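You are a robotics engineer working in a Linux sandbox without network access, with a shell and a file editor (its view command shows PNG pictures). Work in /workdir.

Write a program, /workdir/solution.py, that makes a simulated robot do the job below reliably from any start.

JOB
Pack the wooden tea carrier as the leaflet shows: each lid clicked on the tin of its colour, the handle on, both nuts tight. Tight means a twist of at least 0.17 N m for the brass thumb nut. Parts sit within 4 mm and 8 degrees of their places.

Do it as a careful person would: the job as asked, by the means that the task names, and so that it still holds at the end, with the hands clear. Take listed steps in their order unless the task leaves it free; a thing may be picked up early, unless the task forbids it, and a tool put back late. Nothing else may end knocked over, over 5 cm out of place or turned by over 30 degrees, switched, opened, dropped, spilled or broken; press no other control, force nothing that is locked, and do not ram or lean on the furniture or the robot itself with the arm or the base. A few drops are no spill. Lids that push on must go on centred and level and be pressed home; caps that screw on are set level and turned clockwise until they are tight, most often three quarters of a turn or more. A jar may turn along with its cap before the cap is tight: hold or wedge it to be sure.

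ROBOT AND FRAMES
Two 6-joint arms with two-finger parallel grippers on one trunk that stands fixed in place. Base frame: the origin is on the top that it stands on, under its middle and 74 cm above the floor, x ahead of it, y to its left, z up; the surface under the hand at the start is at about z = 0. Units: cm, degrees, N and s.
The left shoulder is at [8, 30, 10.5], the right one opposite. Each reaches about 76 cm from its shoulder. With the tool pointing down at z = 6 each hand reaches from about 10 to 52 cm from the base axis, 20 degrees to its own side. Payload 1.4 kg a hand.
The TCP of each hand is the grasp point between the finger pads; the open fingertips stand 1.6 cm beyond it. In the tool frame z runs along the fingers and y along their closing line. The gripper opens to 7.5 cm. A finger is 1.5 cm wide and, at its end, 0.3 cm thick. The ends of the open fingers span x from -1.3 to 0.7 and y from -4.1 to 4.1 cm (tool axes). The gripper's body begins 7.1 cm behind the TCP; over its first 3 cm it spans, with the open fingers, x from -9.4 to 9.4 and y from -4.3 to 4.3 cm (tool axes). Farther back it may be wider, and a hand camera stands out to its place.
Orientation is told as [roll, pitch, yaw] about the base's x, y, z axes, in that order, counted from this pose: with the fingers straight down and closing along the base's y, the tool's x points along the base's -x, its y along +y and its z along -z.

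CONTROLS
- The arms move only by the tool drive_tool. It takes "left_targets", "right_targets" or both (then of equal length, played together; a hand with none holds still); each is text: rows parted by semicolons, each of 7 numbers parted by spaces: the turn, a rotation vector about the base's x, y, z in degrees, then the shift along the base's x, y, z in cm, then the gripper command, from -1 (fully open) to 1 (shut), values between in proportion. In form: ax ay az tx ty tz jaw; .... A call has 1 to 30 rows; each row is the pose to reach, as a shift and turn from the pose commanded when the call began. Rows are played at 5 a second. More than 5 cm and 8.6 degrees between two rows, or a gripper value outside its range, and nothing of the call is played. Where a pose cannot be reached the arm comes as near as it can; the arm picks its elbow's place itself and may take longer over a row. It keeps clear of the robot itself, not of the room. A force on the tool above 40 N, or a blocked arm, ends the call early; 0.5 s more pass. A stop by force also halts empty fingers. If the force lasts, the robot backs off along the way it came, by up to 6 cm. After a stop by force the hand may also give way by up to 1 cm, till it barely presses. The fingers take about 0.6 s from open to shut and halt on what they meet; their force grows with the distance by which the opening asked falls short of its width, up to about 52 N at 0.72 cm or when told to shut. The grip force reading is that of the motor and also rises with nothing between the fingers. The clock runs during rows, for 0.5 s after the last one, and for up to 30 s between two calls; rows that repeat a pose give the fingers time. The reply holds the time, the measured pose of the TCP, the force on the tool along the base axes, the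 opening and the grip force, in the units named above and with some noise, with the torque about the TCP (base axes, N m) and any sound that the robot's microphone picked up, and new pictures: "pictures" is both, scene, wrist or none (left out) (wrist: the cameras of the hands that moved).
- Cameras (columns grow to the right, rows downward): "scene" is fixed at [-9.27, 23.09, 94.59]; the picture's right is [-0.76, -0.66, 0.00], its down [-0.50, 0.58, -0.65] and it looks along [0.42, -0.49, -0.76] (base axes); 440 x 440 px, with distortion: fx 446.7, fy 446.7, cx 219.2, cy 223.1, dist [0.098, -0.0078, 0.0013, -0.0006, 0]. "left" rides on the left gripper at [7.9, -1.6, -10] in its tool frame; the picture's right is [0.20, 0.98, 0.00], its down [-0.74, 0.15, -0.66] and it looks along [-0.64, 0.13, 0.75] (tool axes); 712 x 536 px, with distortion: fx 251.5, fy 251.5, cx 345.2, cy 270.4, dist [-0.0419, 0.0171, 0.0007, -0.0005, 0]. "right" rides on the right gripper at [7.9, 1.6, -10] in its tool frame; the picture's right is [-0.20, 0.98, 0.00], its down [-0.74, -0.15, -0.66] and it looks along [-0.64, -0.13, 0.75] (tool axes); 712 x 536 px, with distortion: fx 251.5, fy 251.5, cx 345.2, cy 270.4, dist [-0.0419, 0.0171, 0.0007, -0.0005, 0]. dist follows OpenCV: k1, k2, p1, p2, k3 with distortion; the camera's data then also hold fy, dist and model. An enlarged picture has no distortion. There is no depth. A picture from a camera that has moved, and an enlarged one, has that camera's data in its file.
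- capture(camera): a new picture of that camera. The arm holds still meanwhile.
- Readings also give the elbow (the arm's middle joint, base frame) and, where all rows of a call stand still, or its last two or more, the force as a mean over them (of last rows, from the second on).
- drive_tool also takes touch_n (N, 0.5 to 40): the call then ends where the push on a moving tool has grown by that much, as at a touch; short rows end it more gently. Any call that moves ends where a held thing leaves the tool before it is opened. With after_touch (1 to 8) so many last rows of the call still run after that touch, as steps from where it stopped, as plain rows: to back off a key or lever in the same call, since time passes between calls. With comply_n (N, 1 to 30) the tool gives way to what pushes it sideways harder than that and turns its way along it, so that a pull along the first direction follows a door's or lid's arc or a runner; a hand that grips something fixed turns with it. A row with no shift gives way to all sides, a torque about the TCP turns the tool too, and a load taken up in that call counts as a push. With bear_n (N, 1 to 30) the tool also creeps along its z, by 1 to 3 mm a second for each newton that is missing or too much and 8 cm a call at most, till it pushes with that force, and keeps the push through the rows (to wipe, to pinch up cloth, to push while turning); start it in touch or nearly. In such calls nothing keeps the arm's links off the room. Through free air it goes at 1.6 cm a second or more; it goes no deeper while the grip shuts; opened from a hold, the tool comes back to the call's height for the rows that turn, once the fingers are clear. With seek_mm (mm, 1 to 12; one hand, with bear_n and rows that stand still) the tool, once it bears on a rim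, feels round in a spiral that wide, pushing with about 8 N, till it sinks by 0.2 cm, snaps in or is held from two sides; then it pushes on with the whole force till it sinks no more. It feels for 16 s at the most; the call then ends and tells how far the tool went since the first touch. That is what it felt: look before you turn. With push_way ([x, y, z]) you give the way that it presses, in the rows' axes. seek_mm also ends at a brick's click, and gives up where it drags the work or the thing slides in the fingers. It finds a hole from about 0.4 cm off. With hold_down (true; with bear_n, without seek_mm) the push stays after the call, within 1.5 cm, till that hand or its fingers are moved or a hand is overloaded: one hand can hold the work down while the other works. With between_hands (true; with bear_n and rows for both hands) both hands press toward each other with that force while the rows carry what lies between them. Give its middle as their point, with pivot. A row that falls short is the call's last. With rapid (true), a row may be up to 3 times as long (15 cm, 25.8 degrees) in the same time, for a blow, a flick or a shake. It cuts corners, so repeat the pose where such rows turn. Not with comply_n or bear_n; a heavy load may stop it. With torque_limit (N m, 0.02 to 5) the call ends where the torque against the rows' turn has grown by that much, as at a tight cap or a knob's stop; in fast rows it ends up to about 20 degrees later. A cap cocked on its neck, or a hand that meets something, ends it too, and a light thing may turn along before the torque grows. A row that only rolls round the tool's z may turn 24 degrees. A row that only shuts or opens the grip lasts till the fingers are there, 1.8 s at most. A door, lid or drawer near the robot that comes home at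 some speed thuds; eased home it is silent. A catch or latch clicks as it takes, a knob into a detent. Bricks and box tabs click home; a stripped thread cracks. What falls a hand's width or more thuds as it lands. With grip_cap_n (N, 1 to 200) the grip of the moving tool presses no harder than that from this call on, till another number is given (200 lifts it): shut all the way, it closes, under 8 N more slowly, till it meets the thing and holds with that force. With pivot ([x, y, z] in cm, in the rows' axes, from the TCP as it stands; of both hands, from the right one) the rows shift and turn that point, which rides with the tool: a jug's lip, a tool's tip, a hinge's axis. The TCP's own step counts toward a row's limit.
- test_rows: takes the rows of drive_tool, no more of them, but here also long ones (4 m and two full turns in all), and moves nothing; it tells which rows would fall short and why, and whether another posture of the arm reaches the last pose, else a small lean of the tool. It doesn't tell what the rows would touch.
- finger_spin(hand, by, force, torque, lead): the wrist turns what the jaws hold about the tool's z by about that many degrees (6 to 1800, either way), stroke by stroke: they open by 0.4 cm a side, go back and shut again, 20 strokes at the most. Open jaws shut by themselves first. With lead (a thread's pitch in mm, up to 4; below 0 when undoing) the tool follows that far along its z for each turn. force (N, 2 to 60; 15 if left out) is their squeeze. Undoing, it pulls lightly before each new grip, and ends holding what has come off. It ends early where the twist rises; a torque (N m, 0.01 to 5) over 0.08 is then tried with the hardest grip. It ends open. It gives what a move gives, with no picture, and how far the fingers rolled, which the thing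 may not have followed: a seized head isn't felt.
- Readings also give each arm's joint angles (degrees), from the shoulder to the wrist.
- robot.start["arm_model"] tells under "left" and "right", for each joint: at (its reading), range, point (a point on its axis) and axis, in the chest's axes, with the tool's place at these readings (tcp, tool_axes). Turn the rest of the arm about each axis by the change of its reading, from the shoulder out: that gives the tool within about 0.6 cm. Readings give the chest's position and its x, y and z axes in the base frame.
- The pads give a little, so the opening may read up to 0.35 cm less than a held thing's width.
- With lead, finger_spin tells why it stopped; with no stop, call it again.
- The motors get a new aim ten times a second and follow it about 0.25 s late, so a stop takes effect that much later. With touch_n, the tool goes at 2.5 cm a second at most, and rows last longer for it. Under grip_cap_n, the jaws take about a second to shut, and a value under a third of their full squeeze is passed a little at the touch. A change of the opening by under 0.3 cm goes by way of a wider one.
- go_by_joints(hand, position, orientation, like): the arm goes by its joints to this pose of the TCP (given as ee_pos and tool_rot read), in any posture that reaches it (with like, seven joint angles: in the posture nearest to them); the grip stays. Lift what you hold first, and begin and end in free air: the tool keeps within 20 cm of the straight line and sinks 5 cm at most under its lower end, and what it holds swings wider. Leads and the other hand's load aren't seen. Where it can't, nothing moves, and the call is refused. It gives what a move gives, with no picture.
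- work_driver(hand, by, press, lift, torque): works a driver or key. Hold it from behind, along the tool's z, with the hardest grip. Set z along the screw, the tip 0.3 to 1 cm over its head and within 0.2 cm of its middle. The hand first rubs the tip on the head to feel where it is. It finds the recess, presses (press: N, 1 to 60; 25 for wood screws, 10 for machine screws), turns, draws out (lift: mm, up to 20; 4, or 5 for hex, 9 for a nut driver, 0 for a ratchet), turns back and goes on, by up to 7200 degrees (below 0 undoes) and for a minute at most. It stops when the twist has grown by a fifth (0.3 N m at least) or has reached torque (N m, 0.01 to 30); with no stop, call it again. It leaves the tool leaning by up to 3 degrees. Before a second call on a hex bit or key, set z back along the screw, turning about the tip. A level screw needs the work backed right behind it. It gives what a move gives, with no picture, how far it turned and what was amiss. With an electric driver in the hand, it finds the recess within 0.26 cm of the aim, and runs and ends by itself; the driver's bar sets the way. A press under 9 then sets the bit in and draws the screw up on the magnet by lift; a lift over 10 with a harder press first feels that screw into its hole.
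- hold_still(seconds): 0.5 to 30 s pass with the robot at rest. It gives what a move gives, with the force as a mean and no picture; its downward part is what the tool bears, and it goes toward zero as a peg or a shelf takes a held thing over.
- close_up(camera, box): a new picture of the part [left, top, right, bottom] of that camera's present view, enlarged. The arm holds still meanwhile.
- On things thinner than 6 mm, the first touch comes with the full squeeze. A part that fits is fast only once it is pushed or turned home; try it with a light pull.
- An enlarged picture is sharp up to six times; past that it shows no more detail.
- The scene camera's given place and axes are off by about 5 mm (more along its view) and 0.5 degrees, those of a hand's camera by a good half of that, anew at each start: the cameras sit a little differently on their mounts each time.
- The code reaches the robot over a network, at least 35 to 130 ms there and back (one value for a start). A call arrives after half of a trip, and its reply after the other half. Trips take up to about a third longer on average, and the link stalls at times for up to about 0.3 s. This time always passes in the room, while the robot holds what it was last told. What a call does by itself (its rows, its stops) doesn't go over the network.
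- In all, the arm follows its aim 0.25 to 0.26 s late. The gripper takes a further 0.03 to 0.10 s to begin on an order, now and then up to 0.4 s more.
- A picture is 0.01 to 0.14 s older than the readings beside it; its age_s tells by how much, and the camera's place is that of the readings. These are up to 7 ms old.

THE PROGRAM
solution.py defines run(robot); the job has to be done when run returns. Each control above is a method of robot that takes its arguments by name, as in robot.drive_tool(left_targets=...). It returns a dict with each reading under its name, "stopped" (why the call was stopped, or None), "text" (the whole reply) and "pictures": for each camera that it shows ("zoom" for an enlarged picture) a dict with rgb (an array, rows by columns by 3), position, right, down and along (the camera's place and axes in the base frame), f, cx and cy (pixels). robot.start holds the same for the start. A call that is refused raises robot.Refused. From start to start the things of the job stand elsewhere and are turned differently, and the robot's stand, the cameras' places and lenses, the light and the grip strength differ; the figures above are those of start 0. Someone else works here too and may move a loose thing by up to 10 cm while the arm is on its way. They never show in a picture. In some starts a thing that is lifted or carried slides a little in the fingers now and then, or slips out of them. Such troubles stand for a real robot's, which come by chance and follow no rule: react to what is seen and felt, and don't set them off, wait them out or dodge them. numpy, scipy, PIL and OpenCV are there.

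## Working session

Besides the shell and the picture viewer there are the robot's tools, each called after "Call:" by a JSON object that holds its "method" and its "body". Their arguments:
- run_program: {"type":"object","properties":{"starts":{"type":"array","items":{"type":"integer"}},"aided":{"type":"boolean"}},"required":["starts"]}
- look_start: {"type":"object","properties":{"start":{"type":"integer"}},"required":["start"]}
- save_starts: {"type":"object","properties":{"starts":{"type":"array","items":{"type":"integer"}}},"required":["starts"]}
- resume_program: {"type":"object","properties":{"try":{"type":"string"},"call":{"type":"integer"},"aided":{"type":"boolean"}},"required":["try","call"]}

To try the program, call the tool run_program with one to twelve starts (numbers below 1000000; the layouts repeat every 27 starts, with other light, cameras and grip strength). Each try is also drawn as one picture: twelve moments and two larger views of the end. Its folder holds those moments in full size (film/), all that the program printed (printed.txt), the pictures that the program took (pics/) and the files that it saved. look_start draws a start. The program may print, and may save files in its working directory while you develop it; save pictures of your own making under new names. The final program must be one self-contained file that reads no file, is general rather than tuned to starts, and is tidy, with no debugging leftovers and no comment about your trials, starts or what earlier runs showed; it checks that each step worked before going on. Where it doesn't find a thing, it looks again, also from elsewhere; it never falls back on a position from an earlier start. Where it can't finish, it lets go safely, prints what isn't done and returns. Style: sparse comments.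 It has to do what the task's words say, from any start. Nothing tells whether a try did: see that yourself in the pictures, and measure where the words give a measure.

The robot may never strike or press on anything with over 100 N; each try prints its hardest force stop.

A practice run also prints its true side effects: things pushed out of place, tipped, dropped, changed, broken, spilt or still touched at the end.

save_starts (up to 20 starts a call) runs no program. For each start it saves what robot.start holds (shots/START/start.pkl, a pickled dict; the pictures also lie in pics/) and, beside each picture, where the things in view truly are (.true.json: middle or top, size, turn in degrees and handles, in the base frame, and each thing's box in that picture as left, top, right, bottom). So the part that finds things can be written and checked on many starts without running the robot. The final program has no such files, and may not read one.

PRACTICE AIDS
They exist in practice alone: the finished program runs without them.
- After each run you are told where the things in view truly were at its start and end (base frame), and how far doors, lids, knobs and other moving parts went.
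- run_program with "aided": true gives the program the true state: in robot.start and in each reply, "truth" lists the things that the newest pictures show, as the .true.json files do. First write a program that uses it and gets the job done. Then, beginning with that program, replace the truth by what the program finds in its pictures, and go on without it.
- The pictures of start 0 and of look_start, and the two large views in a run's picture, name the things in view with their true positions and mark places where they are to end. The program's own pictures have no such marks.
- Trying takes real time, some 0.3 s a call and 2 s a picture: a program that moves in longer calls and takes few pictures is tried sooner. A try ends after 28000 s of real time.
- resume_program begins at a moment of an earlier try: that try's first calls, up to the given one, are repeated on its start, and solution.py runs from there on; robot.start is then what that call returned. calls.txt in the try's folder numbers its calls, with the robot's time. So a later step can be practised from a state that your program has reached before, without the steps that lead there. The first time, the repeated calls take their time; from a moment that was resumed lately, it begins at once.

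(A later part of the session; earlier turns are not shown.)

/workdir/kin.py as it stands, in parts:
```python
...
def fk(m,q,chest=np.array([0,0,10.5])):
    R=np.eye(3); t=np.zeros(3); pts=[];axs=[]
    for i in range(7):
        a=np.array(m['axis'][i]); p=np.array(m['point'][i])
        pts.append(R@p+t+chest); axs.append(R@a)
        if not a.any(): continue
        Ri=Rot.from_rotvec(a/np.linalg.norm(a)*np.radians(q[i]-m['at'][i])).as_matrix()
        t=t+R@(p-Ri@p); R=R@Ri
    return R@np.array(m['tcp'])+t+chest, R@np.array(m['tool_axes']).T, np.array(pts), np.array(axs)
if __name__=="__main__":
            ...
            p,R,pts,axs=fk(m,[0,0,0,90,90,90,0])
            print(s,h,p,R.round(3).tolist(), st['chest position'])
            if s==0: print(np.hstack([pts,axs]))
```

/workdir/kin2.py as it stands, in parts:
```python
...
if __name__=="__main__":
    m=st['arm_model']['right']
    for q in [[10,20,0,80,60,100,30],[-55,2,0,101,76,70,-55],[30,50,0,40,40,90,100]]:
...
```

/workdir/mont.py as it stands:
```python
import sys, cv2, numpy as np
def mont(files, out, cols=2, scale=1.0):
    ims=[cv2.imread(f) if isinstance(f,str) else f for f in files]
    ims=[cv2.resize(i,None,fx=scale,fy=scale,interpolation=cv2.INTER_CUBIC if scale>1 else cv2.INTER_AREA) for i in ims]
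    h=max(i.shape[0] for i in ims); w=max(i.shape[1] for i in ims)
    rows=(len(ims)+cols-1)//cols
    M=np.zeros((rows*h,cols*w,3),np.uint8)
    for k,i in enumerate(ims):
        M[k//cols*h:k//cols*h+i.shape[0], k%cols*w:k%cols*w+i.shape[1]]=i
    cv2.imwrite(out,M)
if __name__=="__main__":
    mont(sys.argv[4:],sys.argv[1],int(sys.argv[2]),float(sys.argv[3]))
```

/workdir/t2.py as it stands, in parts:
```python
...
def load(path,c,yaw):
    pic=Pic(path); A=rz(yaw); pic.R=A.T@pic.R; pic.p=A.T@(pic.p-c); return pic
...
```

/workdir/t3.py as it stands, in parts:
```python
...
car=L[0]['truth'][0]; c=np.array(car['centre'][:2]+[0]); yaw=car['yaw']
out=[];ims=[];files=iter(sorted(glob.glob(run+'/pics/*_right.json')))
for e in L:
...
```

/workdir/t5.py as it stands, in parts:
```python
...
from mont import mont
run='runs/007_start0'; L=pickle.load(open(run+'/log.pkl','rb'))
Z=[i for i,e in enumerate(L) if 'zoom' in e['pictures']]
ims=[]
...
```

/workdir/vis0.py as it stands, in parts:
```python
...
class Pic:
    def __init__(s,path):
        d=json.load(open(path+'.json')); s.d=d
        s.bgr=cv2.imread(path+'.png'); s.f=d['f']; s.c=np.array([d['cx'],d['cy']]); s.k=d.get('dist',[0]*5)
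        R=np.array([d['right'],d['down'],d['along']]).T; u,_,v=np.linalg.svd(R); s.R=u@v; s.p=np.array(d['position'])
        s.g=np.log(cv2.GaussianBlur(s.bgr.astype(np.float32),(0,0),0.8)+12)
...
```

View /workdir/v/a.png

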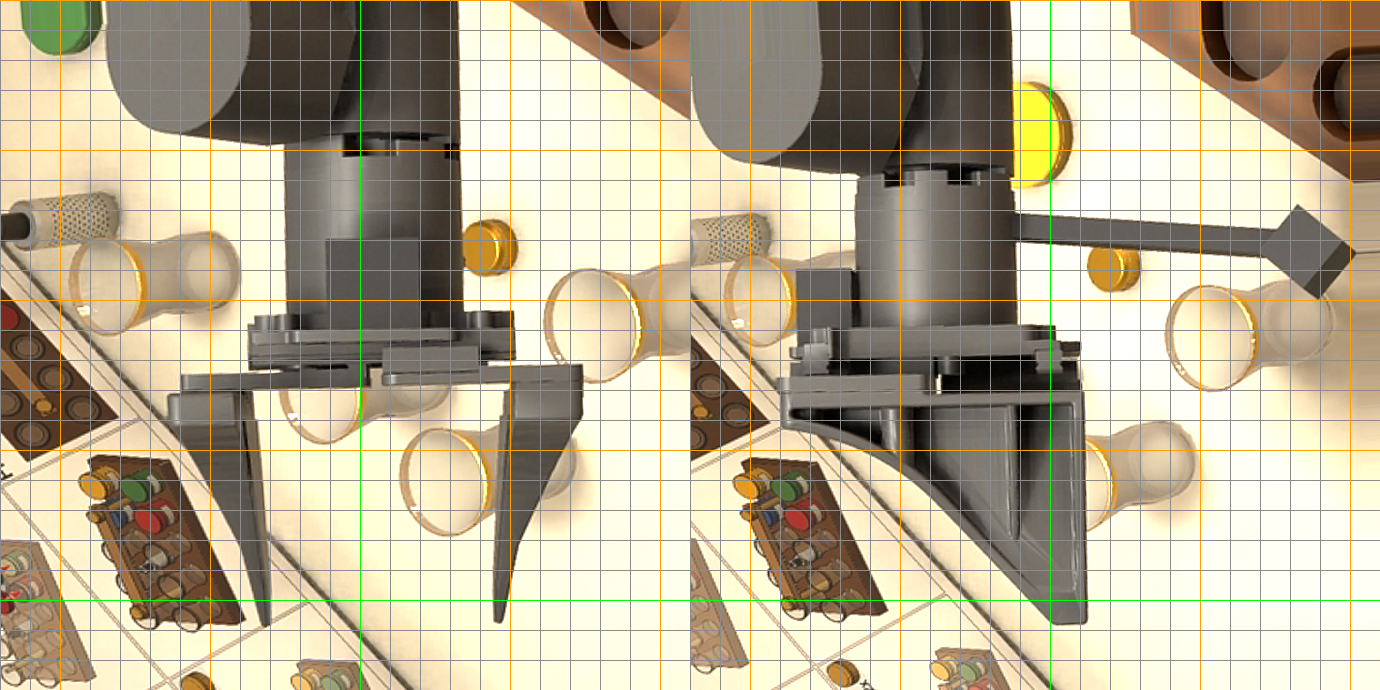

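```bash
mkdir -p /workdir/src && cd /workdir && cat > src/a_kin.py <<'EOF'
"""Packs the tea carrier with the right arm, guided by its hand camera. Units: cm, degrees, N."""
import itertools

import cv2
import numpy as np
from scipy.spatial.transform import Rotation

# ---------------------------------------------------------------- geometry

X, Y, Z = np.eye(3)


def turn(axis, degrees):
    a = np.radians(np.asarray(degrees, float))
    i, j = (axis + 1) % 3, (axis + 2) % 3
    R = np.zeros(a.shape + (3, 3))
    R[..., axis, axis] = 1
    R[..., i, i] = R[..., j, j] = np.cos(a)
    R[..., j, i], R[..., i, j] = np.sin(a), -np.sin(a)
    return R


def rot(vector):
    return Rotation.from_rotvec(vector, degrees=True).as_matrix()


def rotvec(R):
    return Rotation.from_matrix(R).as_rotvec(degrees=True)


def pose(p=(0, 0, 0), R=np.eye(3)):
    p, R = np.asarray(p, float), np.asarray(R, float)
    T = np.zeros(np.broadcast_shapes(p.shape[:-1], R.shape[:-2]) + (4, 4))
    T[..., :3, :3], T[..., :3, 3], T[..., 3, 3] = R, p, 1
    return T


def inverse(T):
    return np.linalg.inv(T)


def apply(T, P):
    return np.asarray(P, float) @ np.swapaxes(T[..., :3, :3], -1, -2) + (T[..., None, :3, 3] if T.ndim > 2 else T[:3, 3])


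def shifted(T, d):
    return pose(T[..., :3, 3] + d, T[..., :3, :3])


def nudged(T, twist):
    return pose(T[:3, 3] + twist[:3], rot(twist[3:]) @ T[:3, :3])


def difference(A, B):
    return np.r_[A[:3, 3] - B[:3, 3], rotvec(A[:3, :3] @ B[:3, :3].T)]


def norm(v):
    return np.linalg.norm(v, axis=-1)


def unit(v):
    return v / (norm(v)[..., None] + 1e-12)


def heading(v):
    return np.degrees(np.arctan2(v[..., 1], v[..., 0]))


def wrap(a):
    return (a + 180) % 360 - 180


def tilt(T):
    return np.degrees(np.arccos(np.clip(T[..., 2, 2], -1, 1)))


def upright(T):
    """The rotation that stands T's z axis up by the shortest way."""
    axis = np.cross(T[:3, 2], Z)
    return rot(unit(axis) * tilt(T))


def ring(n):
    a = 2 * np.pi * (np.arange(n) + 0.5) / n
    return np.c_[np.cos(a), np.sin(a), np.zeros(n)]


# ---------------------------------------------------------------- the arm

DOWN = np.diag([-1.0, 1.0, -1.0])
ARM_AXIS = np.array([6.0, -30.0, 10.5])
SHOULDER, UPPER, FORE, WRIST, TOOL = 2.0, 26.4, np.array([24.5, 0, 6.0]), 7.4, np.array([4.4, 0, 16.63])
JOINT_LOW = np.array([-146.0, -86, 27, -86.5, 4, -116.5])
JOINT_HIGH = np.array([171.0, 116, 173, 87.3, 176, 116.5])

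# The arm's errors: joint offsets, camera mount, tilt and height of the base, link lengths, sag.
OFFSET, MOUNT, BASE, LINKS, SAG = slice(0, 6), slice(6, 12), slice(12, 15), slice(15, 17), slice(17, 22)
ERROR_SPREAD = np.array([1e-3, 2, 2, 3, 3, 3, .3, .3, .3, .3, .3, .3, .8, .8, .8, .2, .2, .6, .6, .6, .3, .3])
NO_ERRORS = np.zeros(len(ERROR_SPREAD))
JOINT_PLAY = np.array([.12, .08, .1, .12, .12, .15])


def forward(q, errors=NO_ERRORS):
    q = np.asarray(q, float)
    upper = np.sin(np.radians(q[..., 1]))
    fore = np.sin(np.radians(q[..., 1] + q[..., 2] - 14))
    lean = np.sin(np.radians(q[..., 1] + q[..., 2] + q[..., 3]))
    side = np.sin(np.radians(q[..., 4] - 90))
    s, zero = errors[SAG], 0 * upper
    q = q + errors[OFFSET] + np.stack([zero, s[0] * upper + s[1] * fore, s[2] * fore, s[3] * lean, s[4] * side, zero], -1)
    R = turn(0, errors[BASE][0]) @ turn(1, errors[BASE][1]) @ turn(2, q[..., 0])
    p = ARM_AXIS + errors[BASE][2] * Z + R @ (SHOULDER * X)
    R = R @ turn(1, q[..., 1])
    p = p + R @ ((UPPER + errors[LINKS][0]) * Z)
    R = R @ turn(1, q[..., 2] - 90)
    p = p + R @ (FORE + errors[LINKS][1] * X)
    R = R @ turn(1, q[..., 3] - 90)
    p = p - R @ (WRIST * Z)
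    R = R @ turn(0, 90 - q[..., 4]) @ turn(2, -q[..., 5]) @ DOWN
    return pose(p + R @ TOOL, R)


def nominal_joints(T):
    R = T[..., :3, :3]
    w = T[..., :3, 3] - R @ TOOL - ARM_AXIS
    q1 = heading(w)
    L = turn(2, -q1) @ R
    side = np.degrees(np.arcsin(np.clip(L[..., 1, 2], -1, 1)))
    lean = np.degrees(np.arctan2(L[..., 0, 2], -L[..., 2, 2]))
    q6 = -heading((turn(0, -side) @ turn(1, lean) @ L @ DOWN)[..., 0])
    u = norm(w[..., :2]) - SHOULDER - WRIST * np.sin(np.radians(lean))
    v = w[..., 2] + WRIST * np.cos(np.radians(lean))
    fore = norm(FORE)
    bend = np.arccos(np.clip((u * u + v * v - UPPER ** 2 - fore ** 2) / (2 * UPPER * fore), -1, 1))
    q2 = np.degrees(np.arctan2(u, v) - np.arctan2(fore * np.sin(bend), UPPER + fore * np.cos(bend)))
    q3 = np.degrees(bend + np.arctan2(FORE[2], FORE[0]))
    return np.stack([q1, q2, q3, 180 - lean - q2 - q3, 90 - side, q6], -1)


def joints_for(T, errors):
    """The joint readings at which the tool truly is at T."""
    q = nominal_joints(T)
    for _ in range(4):
        q = nominal_joints(T @ inverse(forward(q, errors)) @ forward(q))
    return q


def joint_room(q):
    return np.minimum(q - JOINT_LOW, JOINT_HIGH - q).min(-1)


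def hand_pose(p, yaw, lean=0.0):
    return pose(p, turn(2, yaw) @ turn(1, -np.asarray(lean, float)) @ DOWN)


# ---------------------------------------------------------------- the hand

# Sections of a finger: z, least x, thickness beyond the closing face.
FINGER = np.array([[1.6, -0.45, 0.3], [0.8, -1.3, 0.45], [-1.2, -3.0, 0.9], [-3.2, -5.3, 1.95],
                   [-4.2, -6.9, 2.5], [-5.0, -9.4, 3.1], [-7.0, -9.4, 3.1]])
FINGER_FRONT = 0.7
FULL_OPENING = 7.5


def finger_corners(width, side):
    return np.array([[x, side * (width / 2 + y), z] for z, back, thick in FINGER
                     for x in (back, FINGER_FRONT) for y in (0, thick)])


def box_corners(low, high):
    return np.array(list(itertools.product(*zip(low, high))), float)


EOF
cat > src/b_view.py <<'EOF'
# ---------------------------------------------------------------- pictures

class View:
    """A picture with the true pose of its camera as far as it is known."""

    def __init__(self, picture, mount, width):
        self.rgb = np.ascontiguousarray(picture["rgb"])
        self.f, self.centre = picture["f"], np.array([picture["cx"], picture["cy"]])
        self.dist = picture.get("dist", [0] * 5)
        self.mount, self.width = mount, width
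        self.q = nominal_joints(camera_pose(picture) @ inverse(mount))
        self.smooth = cv2.GaussianBlur(self.rgb.astype(np.float32), (0, 0), 0.7)
        self.size = np.array(self.rgb.shape[1::-1])
        self.covered = None
        self.place(NO_ERRORS)

    def camera_at(self, errors, play=0.0):
        return forward(self.q + play, errors) @ nudged(self.mount, errors[MOUNT])

    def place(self, errors):
        self.tool, self.camera = forward(self.q, errors), self.camera_at(errors)
        self.covered = None
        return self

    @property
    def eye(self):
        return self.camera[:3, 3]

    def project(self, P):
        C = (P - self.eye) @ self.camera[:3, :3]
        depth = np.maximum(C[..., 2], 1e-3)
        x, y = np.clip(C[..., 0] / depth, -9, 9), np.clip(C[..., 1] / depth, -9, 9)
        k1, k2, p1, p2 = self.dist[:4]
        r2 = np.minimum(x * x + y * y, 4)
        gain = 1 + k1 * r2 + k2 * r2 * r2
        uv = np.stack([x * gain + 2 * p1 * x * y + p2 * (r2 + 2 * x * x),
                       y * gain + 2 * p2 * x * y + p1 * (r2 + 2 * y * y)], -1)
        return np.where(C[..., 2:] > 0.5, uv * self.f + self.centre, -1e4)

    def sample(self, image, uv):
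        flat = uv.reshape(-1, uv.shape[-2] if uv.ndim > 2 else 1, 2).astype(np.float32)
        parts = [cv2.remap(image, flat[i:i + 30000], None, cv2.INTER_LINEAR, borderMode=cv2.BORDER_REPLICATE)
                 for i in range(0, len(flat), 30000)]
        return np.concatenate(parts).reshape(uv.shape[:-1] + image.shape[2:])

    def hand_mask(self):
        if self.covered is None:
            mask = np.zeros(self.rgb.shape[:2], np.uint8)
            bodies = [box_corners((-9.4, -4.5, -9.4), (0.9, 4.5, -6.2)), box_corners((-7.3, -2.9, -14), (-1.5, 2.9, -9))]
            for side in (-1, 1):
                corners = finger_corners(self.width, side)
                bodies += [corners[i:i + 8] for i in range(0, len(corners) - 4, 4)]
            for body in bodies:
                uv = self.project(apply(self.tool, body))
                cv2.fillConvexPoly(mask, cv2.convexHull(uv[uv[:, 0] > -9e3].round().astype(np.int32)), 1)
            gap = cv2.distanceTransform(1 - mask, cv2.DIST_L2, 3)
            self.covered = (gap < 0.018 * self.f).astype(np.float32)
        return self.covered

    def shows(self, P, border=3):
        uv = self.project(P)
        inside = ((uv > border) & (uv < self.size - 1 - border)).all(-1)
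        return inside & (self.sample(self.hand_mask(), uv) < 0.5)

    def find_edges(self, P, tangent, sign, reach):
        """For each model point the nearby picture edge: offset along the normal, the normal, the contrast."""
        uv = self.project(P)
        along = unit(self.project(P + 0.02 * tangent) - uv)
        normal = np.c_[-along[:, 1], along[:, 0]]
        step = max(0.5, reach / 10)
        s = np.arange(-reach - 2 * step, reach + 2.01 * step, step)
        image = self.smooth if step <= 0.8 else cv2.GaussianBlur(self.smooth, (0, 0), 0.7 * step)
        line = uv[:, None] + s[None, :, None] * normal[:, None]
        profile = sum(self.sample(image, line + k * along[:, None]) for k in (-1.2, 0, 1.2)) / 3
        change = profile[:, 2:] - profile[:, :-2]
        grey = change @ np.float32([0.4, 0.4, 0.2])
        colour = norm(change - grey[..., None])
        slope = np.where(sign[:, None] == 0, np.hypot(grey, 0.8 * colour), grey * sign[:, None])
        level = profile[:, 2:-2].mean(-1) + 25
        peak = (slope[:, 1:-1] >= slope[:, :-2]) & (slope[:, 1:-1] >= slope[:, 2:])
        contrast = np.where(peak, slope[:, 1:-1], 0) / level
        score = np.sqrt(np.maximum(contrast, 0)) * np.exp(-0.5 * (s[2:-2] / (0.8 * reach)) ** 2)
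        rows, i = np.arange(len(P)), score.argmax(1)
        a, b, c = slope[rows, i], slope[rows, i + 1], slope[rows, i + 2]
        offset = s[i + 2] + step * np.clip(0.5 * (a - c) / np.minimum(a - 2 * b + c, -1e-6), -1, 1)
        return offset, normal, contrast[rows, i]

    def plane(self, xs, ys, z):
        """The picture as seen straight down on the level z, and where that is valid."""
        P = np.stack(np.broadcast_arrays(xs[None], ys[:, None], z), -1)
        return self.sample(self.smooth, self.project(P)), self.shows(P)


def camera_pose(picture):
    u, _, v = np.linalg.svd(np.array([picture["right"], picture["down"], picture["along"]]).T)
    return pose(picture["position"], u @ v)


class Fit:
    """Fits the edges of a shape to pictures, from a first pose and its covariance."""

    def __init__(self, views, shape, start, cov, reach, blockers=(), seed=None):
        self.pose = start if seed is None else seed
        prior = np.linalg.inv(cov)
        self.support, self.count, self.info = 0.0, 0, np.zeros((6, 6))
        while True:
            finest = True
            rows = []
            for view in views:
                scale = view.f / norm(self.pose[:3, 3] - view.eye)
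                least = 1.6 + view.f / 600
                finest &= reach * scale <= least
                rows.append(self.measure(view, shape, max(least, reach * scale), blockers))
            J, offset, weight, scale, found = (np.concatenate(r) for r in zip(*rows))
            if found.sum() < 8:
                self.support = 0.0
                break
            gap, step = difference(self.pose, start), np.zeros(6)
            for shrink in (1.0, 0.7, 0.5, 0.35, 0.35):
                miss = (offset - J @ step) / (shrink * scale)
                w = found * weight / (1 + miss ** 2) ** 2 / (0.5 * scale) ** 2 * min(1.0, 150 / found.sum())
                self.info = J.T @ (w[:, None] * J)
                step = np.linalg.solve(self.info + prior, J.T @ (w * offset) - prior @ gap)
            self.pose = nudged(self.pose, step)
            good = found & (abs(offset - J @ step) < 0.45 * scale)
            self.count, self.support = good.sum(), (good * weight).sum() / weight.sum()
            if finest and (reach < 0.02 or abs(J @ step).mean() < 0.15):
                break
            reach *= 0.62
        self.cov = np.linalg.inv(self.info + prior)
        gap = difference(self.pose, start)
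        self.surprise = np.sqrt(gap @ prior @ gap)

    def measure(self, view, shape, reach, blockers):
        P, tangent, sign, weight = shape.edges(apply(inverse(self.pose), view.eye))
        P, tangent = apply(self.pose, P), tangent @ self.pose[:3, :3].T
        keep = view.shows(P) & ~hidden(P, view.eye, blockers) if len(P) else []
        if np.sum(keep) == 0:
            return np.zeros((0, 6)), np.zeros(0), np.zeros(0), np.zeros(0), np.zeros(0, bool)
        P, tangent, sign, weight = P[keep], tangent[keep], sign[keep], weight[keep]
        offset, normal, contrast = view.find_edges(P, tangent, sign, reach)
        uv = view.project(P)
        G = np.stack([((view.project(P + 0.01 * e) - uv) * normal).sum(1) * 100 for e in (X, Y, Z)], 1)
        J = np.c_[G, np.radians(np.cross(P - self.pose[:3, 3], G))]
        return J, offset, weight, np.full(len(P), reach), contrast > 0.012


def hidden(P, eye, blockers):
    out = np.zeros(len(P), bool)
    for shape, T in blockers:
        back = inverse(T)
        out |= shape.hides(apply(back, P), apply(back, eye), 0.12)
    return out


def spread(*sigmas):
    return np.diag(np.square(np.array(sigmas, float)))


def edge_set(parts):
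    parts = [(P, np.broadcast_to(t, P.shape), np.full(len(P), s), np.full(len(P), w)) for P, t, s, w in parts]
    return tuple(np.concatenate(column) for column in zip(*parts))


EOF
cat > src/c_shapes.py <<'EOF'
# ---------------------------------------------------------------- the parts

class Round:
    """A turned part. Its outline runs from the foot up as (r, z, weight of a line seen there)."""

    def __init__(self, outline, sides=1.0, foot=1.0):
        self.outline = np.array(outline, float)
        self.sides, self.foot = sides, foot
        self.radius, self.height = self.outline[:, 0].max(), self.outline[-1, 1]

    def radius_at(self, z):
        return np.interp(z, self.outline[:, 1], self.outline[:, 0])

    def hides(self, P, eye, margin):
        z = np.linspace(0, self.height, int(self.height / 0.25) + 2)
        ray = eye - P
        share = (z - P[:, 2:]) / np.where(abs(ray[:, 2:]) < 1e-6, 1e-6, ray[:, 2:])
        r = norm(P[:, None, :2] + share[..., None] * ray[:, None, :2])
        return ((share > 0.004) & (share < 1) & (r < self.radius_at(z) + margin)).any(1)

    def edges(self, eye):
        r, z, line = self.outline.T
        normals = np.r_[[[0, -1]], unit(np.c_[np.diff(z), -np.diff(r)]), [[0, 1]]]
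        u = ring(max(24, int(28 * self.radius)))
        parts = []
        for i in range(len(r)):
            P = r[i] * u + z[i] * Z
            below, above = (((n[0] * u + n[1] * Z) * (eye - P)).sum(1) > 0 for n in normals[i:i + 2])
            parts.append((P[below != above], np.cross(Z, u)[below != above], 0, self.foot if z[i] < 0.3 else 1.0))
            if line[i]:
                parts.append((P[below & above], np.cross(Z, u)[below & above], 0, line[i]))
        for i, (out, up) in enumerate(normals[1:-1]):
            cosine = (r[i] - up / max(out, 1e-6) * (eye[2] - z[i])) / max(norm(eye[:2]), 1e-6)
            n = int(np.hypot(r[i + 1] - r[i], z[i + 1] - z[i]) / 0.25)
            if abs(cosine) < 1 and n:
                for side in (-1, 1):
                    d = turn(2, heading(eye) + side * np.degrees(np.arccos(cosine))) @ X
                    a, b = r[i] * d + z[i] * Z, r[i + 1] * d + z[i + 1] * Z
                    parts.append((a + (np.arange(n)[:, None] + 0.5) / n * (b - a), unit(b - a), 0, self.sides))
        edges = edge_set(parts)
        seen = ~self.hides(edges[0], eye, -0.04)
        return tuple(e[seen] for e in edges)

    def distance(self, P):
        r, z = norm(P[..., :2]), P[..., 2]
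        gaps = []
        for low, high, radius in self.hull:
            a, b = r - radius, np.maximum(low - z, z - high)
            gaps.append(np.hypot(np.maximum(a, 0), np.maximum(b, 0)) + np.minimum(np.maximum(a, b), 0))
        return np.min(gaps, 0)


def line_points(a, b, spacing=0.35):
    n = max(2, int(norm(b - a) / spacing))
    return a + (np.arange(n)[:, None] + 0.5) / n * (b - a)


class Board:
    """A rectangular board with round pockets (x, y, r), darker than the table."""

    def __init__(self, length, width, height, pockets, floor):
        self.half, self.height = np.array([length / 2, width / 2]), height
        self.pockets, self.floor = np.array(pockets), floor

    def hides(self, P, eye, margin):
        out = np.zeros(len(P), bool)
        for z in (0, self.height / 2, self.height):
            share = (z - P[:, 2:]) / (eye[2] - P[:, 2:])
            out |= (share[:, 0] > 0.004) & (abs(P[:, :2] + share * (eye - P)[:, :2]) < self.half + margin).all(1)
        return out

    def edges(self, eye):
        parts, top = [], self.height * Z
        corners = np.c_[np.array([[1, 1], [-1, 1], [-1, -1], [1, -1]]) * self.half, np.zeros(4)]
        for a, b in zip(corners, np.roll(corners, -1, 0)):
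            along = unit(b - a)
            facing = (eye - a) @ np.cross(along, Z) / eye[2]
            if facing < 0:
                parts.append((line_points(a, b) + top, along, 1, 1.0))
            elif facing > 0.2:
                parts += [(line_points(a, b) + top, along, -1, 0.3), (line_points(a, b), along, 1, 0.1)]
        for x, y, r in self.pockets:
            u = ring(int(20 * r) + 8)
            rim, tangent = [x, y, self.height] + r * u, np.cross(Z, u)
            ray = rim - eye
            facing = (ray * u).sum(1) / -ray[:, 2]
            parts.append((rim[facing > 0.2], tangent[facing > 0.2], 1, 1.0))
            foot = rim - (self.height - self.floor) * Z
            through = foot + (eye - foot) * (self.height - self.floor) / (eye[2] - self.floor)
            seen = (facing > 0.25) & (norm(through[:, :2] - [x, y]) < r - 0.3)
            parts.append((foot[seen], tangent[seen], -1, 0.5))
        return edge_set(parts)

    def distance(self, P):
        d = np.concatenate([abs(P[..., :2]) - self.half, abs(P[..., 2:] - self.height / 2) - self.height / 2], -1)
        return norm(np.maximum(d, 0)) + np.minimum(d.max(-1), 0)


PITCH, ROW, POST_X, DECK, POCKET_FLOOR = 6.2, 4.1, 9.3, 2.5, 0.72
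GLASS_SEATS = [(i * PITCH, j * ROW) for i in (-2, -1, 0) for j in (-1, 1)]
TIN_SEATS = {"red": (PITCH, -ROW), "green": (2 * PITCH, -ROW), "blue": (PITCH, ROW), "yellow": (2 * PITCH, ROW)}
INFUSER_SEAT = (-PITCH / 2, 0)
CARRIER = Board(31.6, 14.8, DECK, [(*s, 2.036) for s in GLASS_SEATS] + [(*s, 2.435) for s in TIN_SEATS.values()]
                + [(*INFUSER_SEAT, 1.341)], POCKET_FLOOR)
POST = Round([(0.62, 0, 0), (0.62, 10.7, 0), (0.3, 10.71, 0), (0.3, 12.9, 0)])


EOF
cat > src/d_cal.py <<'EOF'
# ---------------------------------------------------------------- calibration

class Calibration:
    """Kalman filter over the arm's errors and the carrier's place, fed with views of the carrier."""

    def __init__(self, place=(0.0, 0.0, 0.0)):
        self.state = np.r_[NO_ERRORS, place]
        self.cov = spread(*ERROR_SPREAD, 2, 2, 6)

    @property
    def errors(self):
        return self.state[:-3]

    @property
    def carrier(self):
        return carrier_pose(self.state[-3:])

    def loosen(self, shift, spin):
        self.cov[-3:, -3:] += spread(shift, shift, spin)

    def sensitivity(self, view, state):
        """How the carrier would appear in the view for this state, and how that changes with state and joint play."""
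        def appears(s, play=0.0):
            return view.camera @ inverse(view.camera_at(s[:-3], play)) @ carrier_pose(s[-3:])

        T = appears(state)
        J = np.array([difference(appears(state + d), T) for d in 0.01 * np.eye(len(state))]).T * 100
        K = np.array([difference(appears(state, d), T) for d in np.diag(JOINT_PLAY)]).T
        return T, J, K @ K.T + spread(.02, .02, .02, .03, .03, .03)

    def match(self, view, blockers=(), seeds=1):
        view.place(self.errors)
        T, J, noise = self.sensitivity(view, self.state)
        cov = J @ self.cov @ J.T + noise
        reach = np.clip(3 * np.sqrt(np.trace(cov[:3, :3])), 0.5, 1.5)
        starts = [np.zeros(6)] + list(np.random.default_rng(0).multivariate_normal(np.zeros(6), cov, seeds - 1))
        blockers = list(blockers) + posts(T)
        return max((Fit([view], CARRIER, T, 4 * cov, reach, blockers, nudged(T, s)) for s in starts),
                   key=lambda fit: fit.support)

    def learn(self, view, fit):
        state = self.state
        for _ in range(3):
            T, J, noise = self.sensitivity(view, state)
            noise = noise + fit.cov
            gain = self.cov @ J.T @ np.linalg.inv(J @ self.cov @ J.T + noise)
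            state = self.state + gain @ (difference(fit.pose, T) + J @ (state - self.state))
        keep = np.eye(len(state)) - gain @ J
        self.state, self.cov = state, keep @ self.cov @ keep.T + gain @ noise @ gain.T


def carrier_pose(place):
    return pose([place[0], place[1], 0], turn(2, place[2]))


def posts(carrier):
    return [(POST, carrier @ pose([x, 0, 0])) for x in (-POST_X, POST_X)]


def guess_carrier(views):
    """The place (x, y, yaw up to a half turn) where a dark brown rectangle fits the views best."""
    xs, ys = np.arange(-5, 60, 0.5), np.arange(-70, 15, 0.5)
    total, seen = 0, 0
    for view in views:
        image, valid = view.plane(xs, ys, DECK)
        table = np.percentile(image[valid], 75, axis=0)
        r, g, b = np.moveaxis((image + 3) / (table + 3), -1, 0)
        wood = (g < 0.55) & (r > 1.02 * g) & (r < 2.2 * g) & (b > 0.55 * g)
        total, seen = total + valid * np.where(wood, 1.0, -1.0), seen + valid
    evidence = (total / np.maximum(seen, 1)).astype(np.float32)
    grid = np.stack(np.meshgrid(*[np.arange(-20, 20.1, 0.5)] * 2), -1)
    best = (-np.inf,)
    for yaw in range(0, 180, 3):
        gap = (abs(grid @ turn(2, yaw)[:2, :2]) - CARRIER.half).max(-1)
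        score = cv2.filter2D(evidence, -1, np.where(gap < 0, 1.0, -1.0 * (gap < 2.5)), borderType=cv2.BORDER_CONSTANT)
        row, column = np.unravel_index(score.argmax(), score.shape)
        best = max(best, (score.max(), xs[column], ys[row], yaw))
    return np.array(best[1:], float)


def calibrate(views):
    """Finds the carrier in the views and learns the arm's errors from it; None if it isn't there."""
    place = guess_carrier(views)
    outline = apply(carrier_pose(place), [(x, y, DECK) for x, y, _ in CARRIER.pockets])
    views = sorted(views, key=lambda v: -v.shows(outline).sum() + norm(v.eye - outline.mean(0)) / 20)
    tries = []
    for first in views[:3]:
        for flip in (0, 180):
            cal = Calibration(place + [0, 0, flip])
            fit = cal.match(first, seeds=6)
            tries.append((fit.support, fit.count, cal, first, fit))
        support, count, cal, view, fit = max(tries, key=lambda t: t[0])
        if support > 0.8 and count > 150:
            break
    if support < 0.65:
        return None
    cal.learn(view.place(cal.errors), fit)
    for _ in range(2):
        for other in [v for v in views if v is not view]:
            fit = cal.match(other, seeds=2)
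            if fit.support > 0.65 and fit.count > 80:
                cal.learn(other, fit)
                views.remove(other)
    return cal


EOF
cat > dev.py <<'EOF'
import glob, json, pickle, sys, os, time
import numpy as np, cv2
np.set_printoptions(precision=3,suppress=True,linewidth=170)
SRC=''.join(open(f).read() for f in sorted(glob.glob('/workdir/src/*.py')))
open('/tmp/sol_lib.py','w').write(SRC); sys.path.insert(0,'/tmp')
from sol_lib import *
from mont import mont
def picture(path):
    d=json.load(open(path+'.json')); d['rgb']=cv2.imread(path+'.png')[...,::-1]; return d
def load_run(run,zoom=False):
    L=pickle.load(open(run+'/log.pkl','rb')); m=L[0]['arm_model']['right']
    tool=pose(np.array(m['tcp'])+L[0]['chest position'],np.array(m['tool_axes']).T)
    mount=inverse(tool)@camera_pose(L[0]['pictures']['right'])
    fr=iter(sorted(glob.glob(run+'/pics/*_right.json'))); fz=iter(sorted(glob.glob(run+'/pics/*_zoom.json'))); V=[]; w=7.5
    for e in L:
        w=e.get('right_grip_width',w)
        for key,it in (('right',fr),('zoom',fz)):
            if key in e['pictures']:
                f=next(it)[:-5]
                if key=='zoom' and (not zoom or e['kw']['camera']!='right'): continue
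                v=View(picture(f),mount,w); v.name=os.path.basename(f); v.entry=e; V.append(v)
    return L,V
def truth(L):
    T={}
    for e in L:
        for t in e.get('truth',[]): T.setdefault((t['name'],round(t['centre'][0]/3) if 'glass' in t['name'] or 'nut' in t['name'] else 0,round(t['centre'][1]/3) if 'glass' in t['name'] or 'nut' in t['name'] else 0),t)
    return [t for t in T.values() if 'gift' not in t['name']]
def canvas(v,sc=1): return cv2.resize(np.ascontiguousarray(v.rgb[...,::-1]),None,fx=sc,fy=sc,interpolation=cv2.INTER_CUBIC)
def dots(im,v,P,sc=1,col=(0,255,0),r=12):
    for u in v.project(np.atleast_2d(P)):
        if abs(u).max()<5000: cv2.circle(im,(int(round(((u[0]+.5)*sc-.5)*16)),int(round(((u[1]+.5)*sc-.5)*16))),r,col,-1,cv2.LINE_AA,4)
    return im
def overlay(im,v,shape,T,sc=1,col=(0,255,0),r=12):
    P=apply(T,shape.edges(apply(inverse(T),v.eye))[0]); return dots(im,v,P[v.shows(P)],sc,col,r)
EOF
cat > t6.py <<'EOF'
from dev import *
for run in sorted(glob.glob('runs/006*'))+['runs/007_start0','runs/004_start2']:
    L,V=load_run(run); t=time.time(); car=L[0]['truth'][0]
    g=guess_carrier(V[1:]); cal=calibrate(V[1:])
    print(run,car['centre'],car['yaw'],g,round(time.time()-t,1),V[0].mount[:3,3])
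    if cal is None: print('FAIL'); continue
    print('  ',cal.state.round(2))
    out=[]
    for v in V:
        f=cal.match(v); T=cal.carrier
        E=f.pose@inverse(T); tip=v.tool[:3,3]
        if f.count>80: out.append('%d:%.2f/%.2f/%.2f'%(f.count,f.support,norm(apply(E,tip)-tip),norm(rotvec(E[:3,:3]))))
    print('  ',' '.join(out))
    pickle.dump(cal,open(run+'/cal.pkl','wb'))
im=canvas(V[3]); im[V[3].hand_mask()>0]+=np.uint8(40); im2=canvas(V[-2]); im2[V[-2].hand_mask()>0]+=np.uint8(40); mont([overlay(im,V[3],CARRIER,cal.carrier),im2],'v/a.png')
EOF
python3 t6.py
```

```text
runs/006_start1 [23.9, -30.5, 6.5] -96.0 [ 24.  -30.5  84. ] 9.1 [  7.836   1.658 -10.097]
   [ -0.     0.62   0.48   0.13   0.6    0.23  -0.06  -0.08  -0.23  -0.41  -0.24   0.02  -0.02  -1.16  -0.25  -0.02  -0.06   0.06   0.04   0.05   0.01  -0.28  23.69 -30.54
 263.77]
   443:0.99/0.13/0.20 120:0.99/0.02/0.09 272:1.00/0.01/0.07 484:1.00/0.02/0.06 545:1.00/0.03/0.03 414:1.00/0.03/0.13 566:1.00/0.07/0.11 175:1.00/0.06/0.14 396:1.00/0.02/0.12 455:1.00/0.10/0.16 349:1.00/0.05/0.08 502:0.97/0.05/0.07 137:0.97/0.04/0.11 283:0.99/0.09/0.16
runs/006_start12 [19.3, -20.7, 6.5] -90.0 [ 19.5 -22.5  87. ] 9.2 [  7.826   1.661 -10.108]
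   [ -0.     0.67   0.62  -0.21  -0.8    2.97  -0.13   0.12  -0.11  -0.04  -0.17   0.     0.01  -1.34  -0.28  -0.     0.01   0.12   0.04   0.03   0.03  -0.28  19.18 -20.41
 269.99]
   232:0.99/0.11/0.12 223:0.98/0.02/0.06 506:0.99/0.00/0.13 416:0.98/0.02/0.07 150:1.00/0.03/0.08 514:0.97/0.03/0.11 364:0.98/0.03/0.11 483:0.89/0.03/0.07 408:0.99/0.03/0.07 341:0.86/0.04/0.13 375:0.88/0.06/0.08 453:0.91/0.04/0.09 196:0.99/0.04/0.09
runs/006_start14 [20.9, -15.4, 6.5] 86.0 [ 22.5 -14.   84. ] 9.6 [  7.892   1.577 -10.111]
   [  0.     0.4    0.87   2.23  -0.08  -4.23  -0.09   0.28  -0.21  -0.28  -0.19  -0.1   -0.13  -1.13  -0.33  -0.06  -0.02   0.08  -0.02  -0.01   0.05  -0.26  19.76 -15.74
  86.16]
   208:1.00/0.01/0.08 540:0.99/0.05/0.13 461:0.98/0.05/0.11 182:0.98/0.06/0.05 251:1.00/0.06/0.18 245:1.00/0.11/0.22 563:1.00/0.04/0.10 664:1.00/0.05/0.09 142:1.00/0.07/0.12 151:1.00/0.09/0.22 552:0.97/0.06/0.09 321:1.00/0.02/0.05 262:0.95/0.09/0.14
runs/006_start15 [24.5, -35.0, 6.5] -92.0 [ 26.  -34.5  87. ] 8.9 [  7.905   1.596 -10.128]
   [ -0.     0.7    0.86   3.26  -0.13  -2.17   0.39   0.14  -0.32  -0.23  -0.01  -0.04   0.03  -1.04  -0.26  -0.03  -0.07   0.05   0.03   0.02   0.05  -0.31  22.96 -35.36
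 268.78]
   577:0.99/0.20/0.27 289:1.00/0.03/0.08 468:0.97/0.03/0.06 532:0.99/0.03/0.13 568:1.00/0.02/0.08 361:1.00/0.04/0.22 549:1.00/0.05/0.09 94:1.00/0.05/0.08 337:0.99/0.03/0.05 148:1.00/0.04/0.18 180:1.00/0.05/0.16 567:1.00/0.03/0.09 437:1.00/0.04/0.17 458:0.99/0.05/0.08 144:1.00/0.03/0.14 366:0.99/0.07/0.16
runs/006_start22 [22.9, -25.6, 6.5] -81.0 [ 22.5 -25.   99. ] 8.2 [  7.851   1.57  -10.103]
   [  0.     0.12   0.61  -1.91   0.43  -1.27  -0.03  -0.    -0.48   0.14  -0.18  -0.01   0.03  -0.82  -0.24   0.02   0.03   0.15   0.01   0.06   0.01  -0.27  23.49 -25.7
 278.89]
   364:1.00/0.07/0.11 202:1.00/0.02/0.13 375:0.97/0.02/0.18 546:0.99/0.02/0.09 382:0.97/0.02/0.07 452:1.00/0.10/0.18 309:1.00/0.07/0.13 414:0.99/0.04/0.08 446:1.00/0.05/0.18 216:1.00/0.04/0.07 624:0.96/0.06/0.05 250:0.91/0.01/0.10 322:1.00/0.05/0.06
runs/006_start23 [26.8, -28.9, 6.5] -91.0 [ 28.  -29.5  87. ] 6.9 [  7.823   1.61  -10.115]
   [ -0.     0.31   0.29   2.68  -0.25   1.67  -0.22  -0.04  -0.3    0.25  -0.02   0.02  -0.1   -0.61  -0.47  -0.03  -0.04   0.12  -0.02  -0.08   0.09  -0.25  25.78 -28.72
 268.54]
   299:0.98/0.15/0.12 334:1.00/0.03/0.03 501:0.98/0.03/0.10 702:0.99/0.02/0.08 517:1.00/0.02/0.08 519:1.00/0.04/0.12 171:1.00/0.06/0.12 267:0.89/0.03/0.05 135:1.00/0.03/0.06 212:1.00/0.04/0.13 429:1.00/0.08/0.14 263:1.00/0.08/0.29 569:0.97/0.05/0.08 108:1.00/0.04/0.04 294:1.00/0.10/0.17
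runs/006_start4 [22.5, -35.9, 6.5] -93.0 [ 23.5 -38.   87. ] 5.9 [  7.908   1.592 -10.079]
   [ -0.     0.7    0.63   2.05  -0.97   0.29   0.05   0.04  -0.06   0.05  -0.27  -0.    -0.08  -1.35  -0.42  -0.06  -0.06   0.05   0.04   0.     0.06  -0.22  21.5  -35.79
 267.03]
   422:0.99/0.14/0.16 248:0.99/0.02/0.10 373:1.00/0.02/0.08 501:1.00/0.04/0.09 557:1.00/0.03/0.05 304:1.00/0.05/0.21 523:0.98/0.04/0.12 262:0.98/0.04/0.10 89:0.98/0.03/0.11 120:1.00/0.06/0.21 513:1.00/0.06/0.10 494:1.00/0.02/0.08 395:0.99/0.04/0.11 161:0.97/0.02/0.11 313:1.00/0.07/0.14
runs/006_start5 [22.1, -31.4, 6.5] 92.0 [ 22.5 -31.   93. ] 4.5 [  7.881   1.708 -10.129]
   [  0.    -0.18   0.4    0.38   1.11  -0.41  -0.03   0.17   0.04  -0.19  -0.08  -0.04  -0.01  -0.27  -0.42   0.02  -0.09   0.25  -0.02   0.05  -0.    -0.24  21.81 -31.53
  91.66]
   380:0.97/0.14/0.15 136:0.98/0.01/0.09 261:1.00/0.01/0.06 438:0.99/0.01/0.04 541:0.99/0.02/0.04 311:1.00/0.01/0.05 520:1.00/0.05/0.11 194:1.00/0.07/0.14 385:1.00/0.03/0.16 501:1.00/0.04/0.07 377:1.00/0.05/0.07 515:0.99/0.06/0.10 208:1.00/0.05/0.07 260:0.98/0.04/0.05
runs/007_start0 [24.1, -17.6, 6.5] -80.0 [ 24.5 -18.  102. ] 4.2 [  7.927   1.681 -10.126]
   [ -0.     0.39   0.21   0.86  -0.74   1.84   0.2    0.18  -0.47  -0.21   0.24  -0.01  -0.05  -0.78  -0.4    0.02  -0.07   0.22   0.06   0.04   0.02  -0.32  23.68 -17.27
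 279.92]
   304:1.00/0.15/0.16 374:1.00/0.03/0.11 731:0.99/0.02/0.03 695:0.98/0.01/0.09 386:1.00/0.08/0.20 373:1.00/0.04/0.07 153:1.00/0.07/0.11 688:1.00/0.06/0.09 279:1.00/0.02/0.06 212:0.99/0.01/0.07 132:0.97/0.02/0.32
runs/004_start2 [29.0, -30.5, 6.5] -90.0 [ 28.5 -30.5  90. ] 7.3 [  7.807   1.61  -10.104]
   [  0.     0.46  -0.47  -1.77   0.71   1.16  -0.     0.11  -0.03   0.13  -0.12  -0.01   0.19  -0.7   -0.41  -0.     0.02   0.     0.08   0.03   0.02  -0.18  30.03 -30.53
 269.7 ]
   389:0.99/0.09/0.17 458:0.99/0.11/0.20 435:0.98/0.05/0.12 690:0.97/0.02/0.08 537:0.99/0.05/0.17 443:0.98/0.02/0.11 386:0.99/0.05/0.09 405:0.95/0.06/0.10 180:0.96/0.04/0.09 500:0.92/0.01/0.05 380:0.95/0.03/0.07 208:0.95/0.05/0.08 184:0.99/0.04/0.20 468:0.97/0.08/0.16 641:0.98/0.06/0.09 231:0.98/0.06/0.13 503:0.99/0.06/0.11 243:0.99/0.04/0.13 317:1.00/0.05/0.13 476:1.00/0.09/0.14 137:1.00/0.10/0.18 449:1.00/0.08/0.11 303:0.99/0.06/0.13 505:0.93/0.04/0.04 525:0.98/0.05/0.18 625:0.96/0.05/0.14 523:0.98/0.04/0.09 467:0.99/0.04/0.14 522:0.98/0.03/0.05 534:0.99/0.02/0.03 541:1.00/0.02/0.04 542:1.00/0.03/0.05
```

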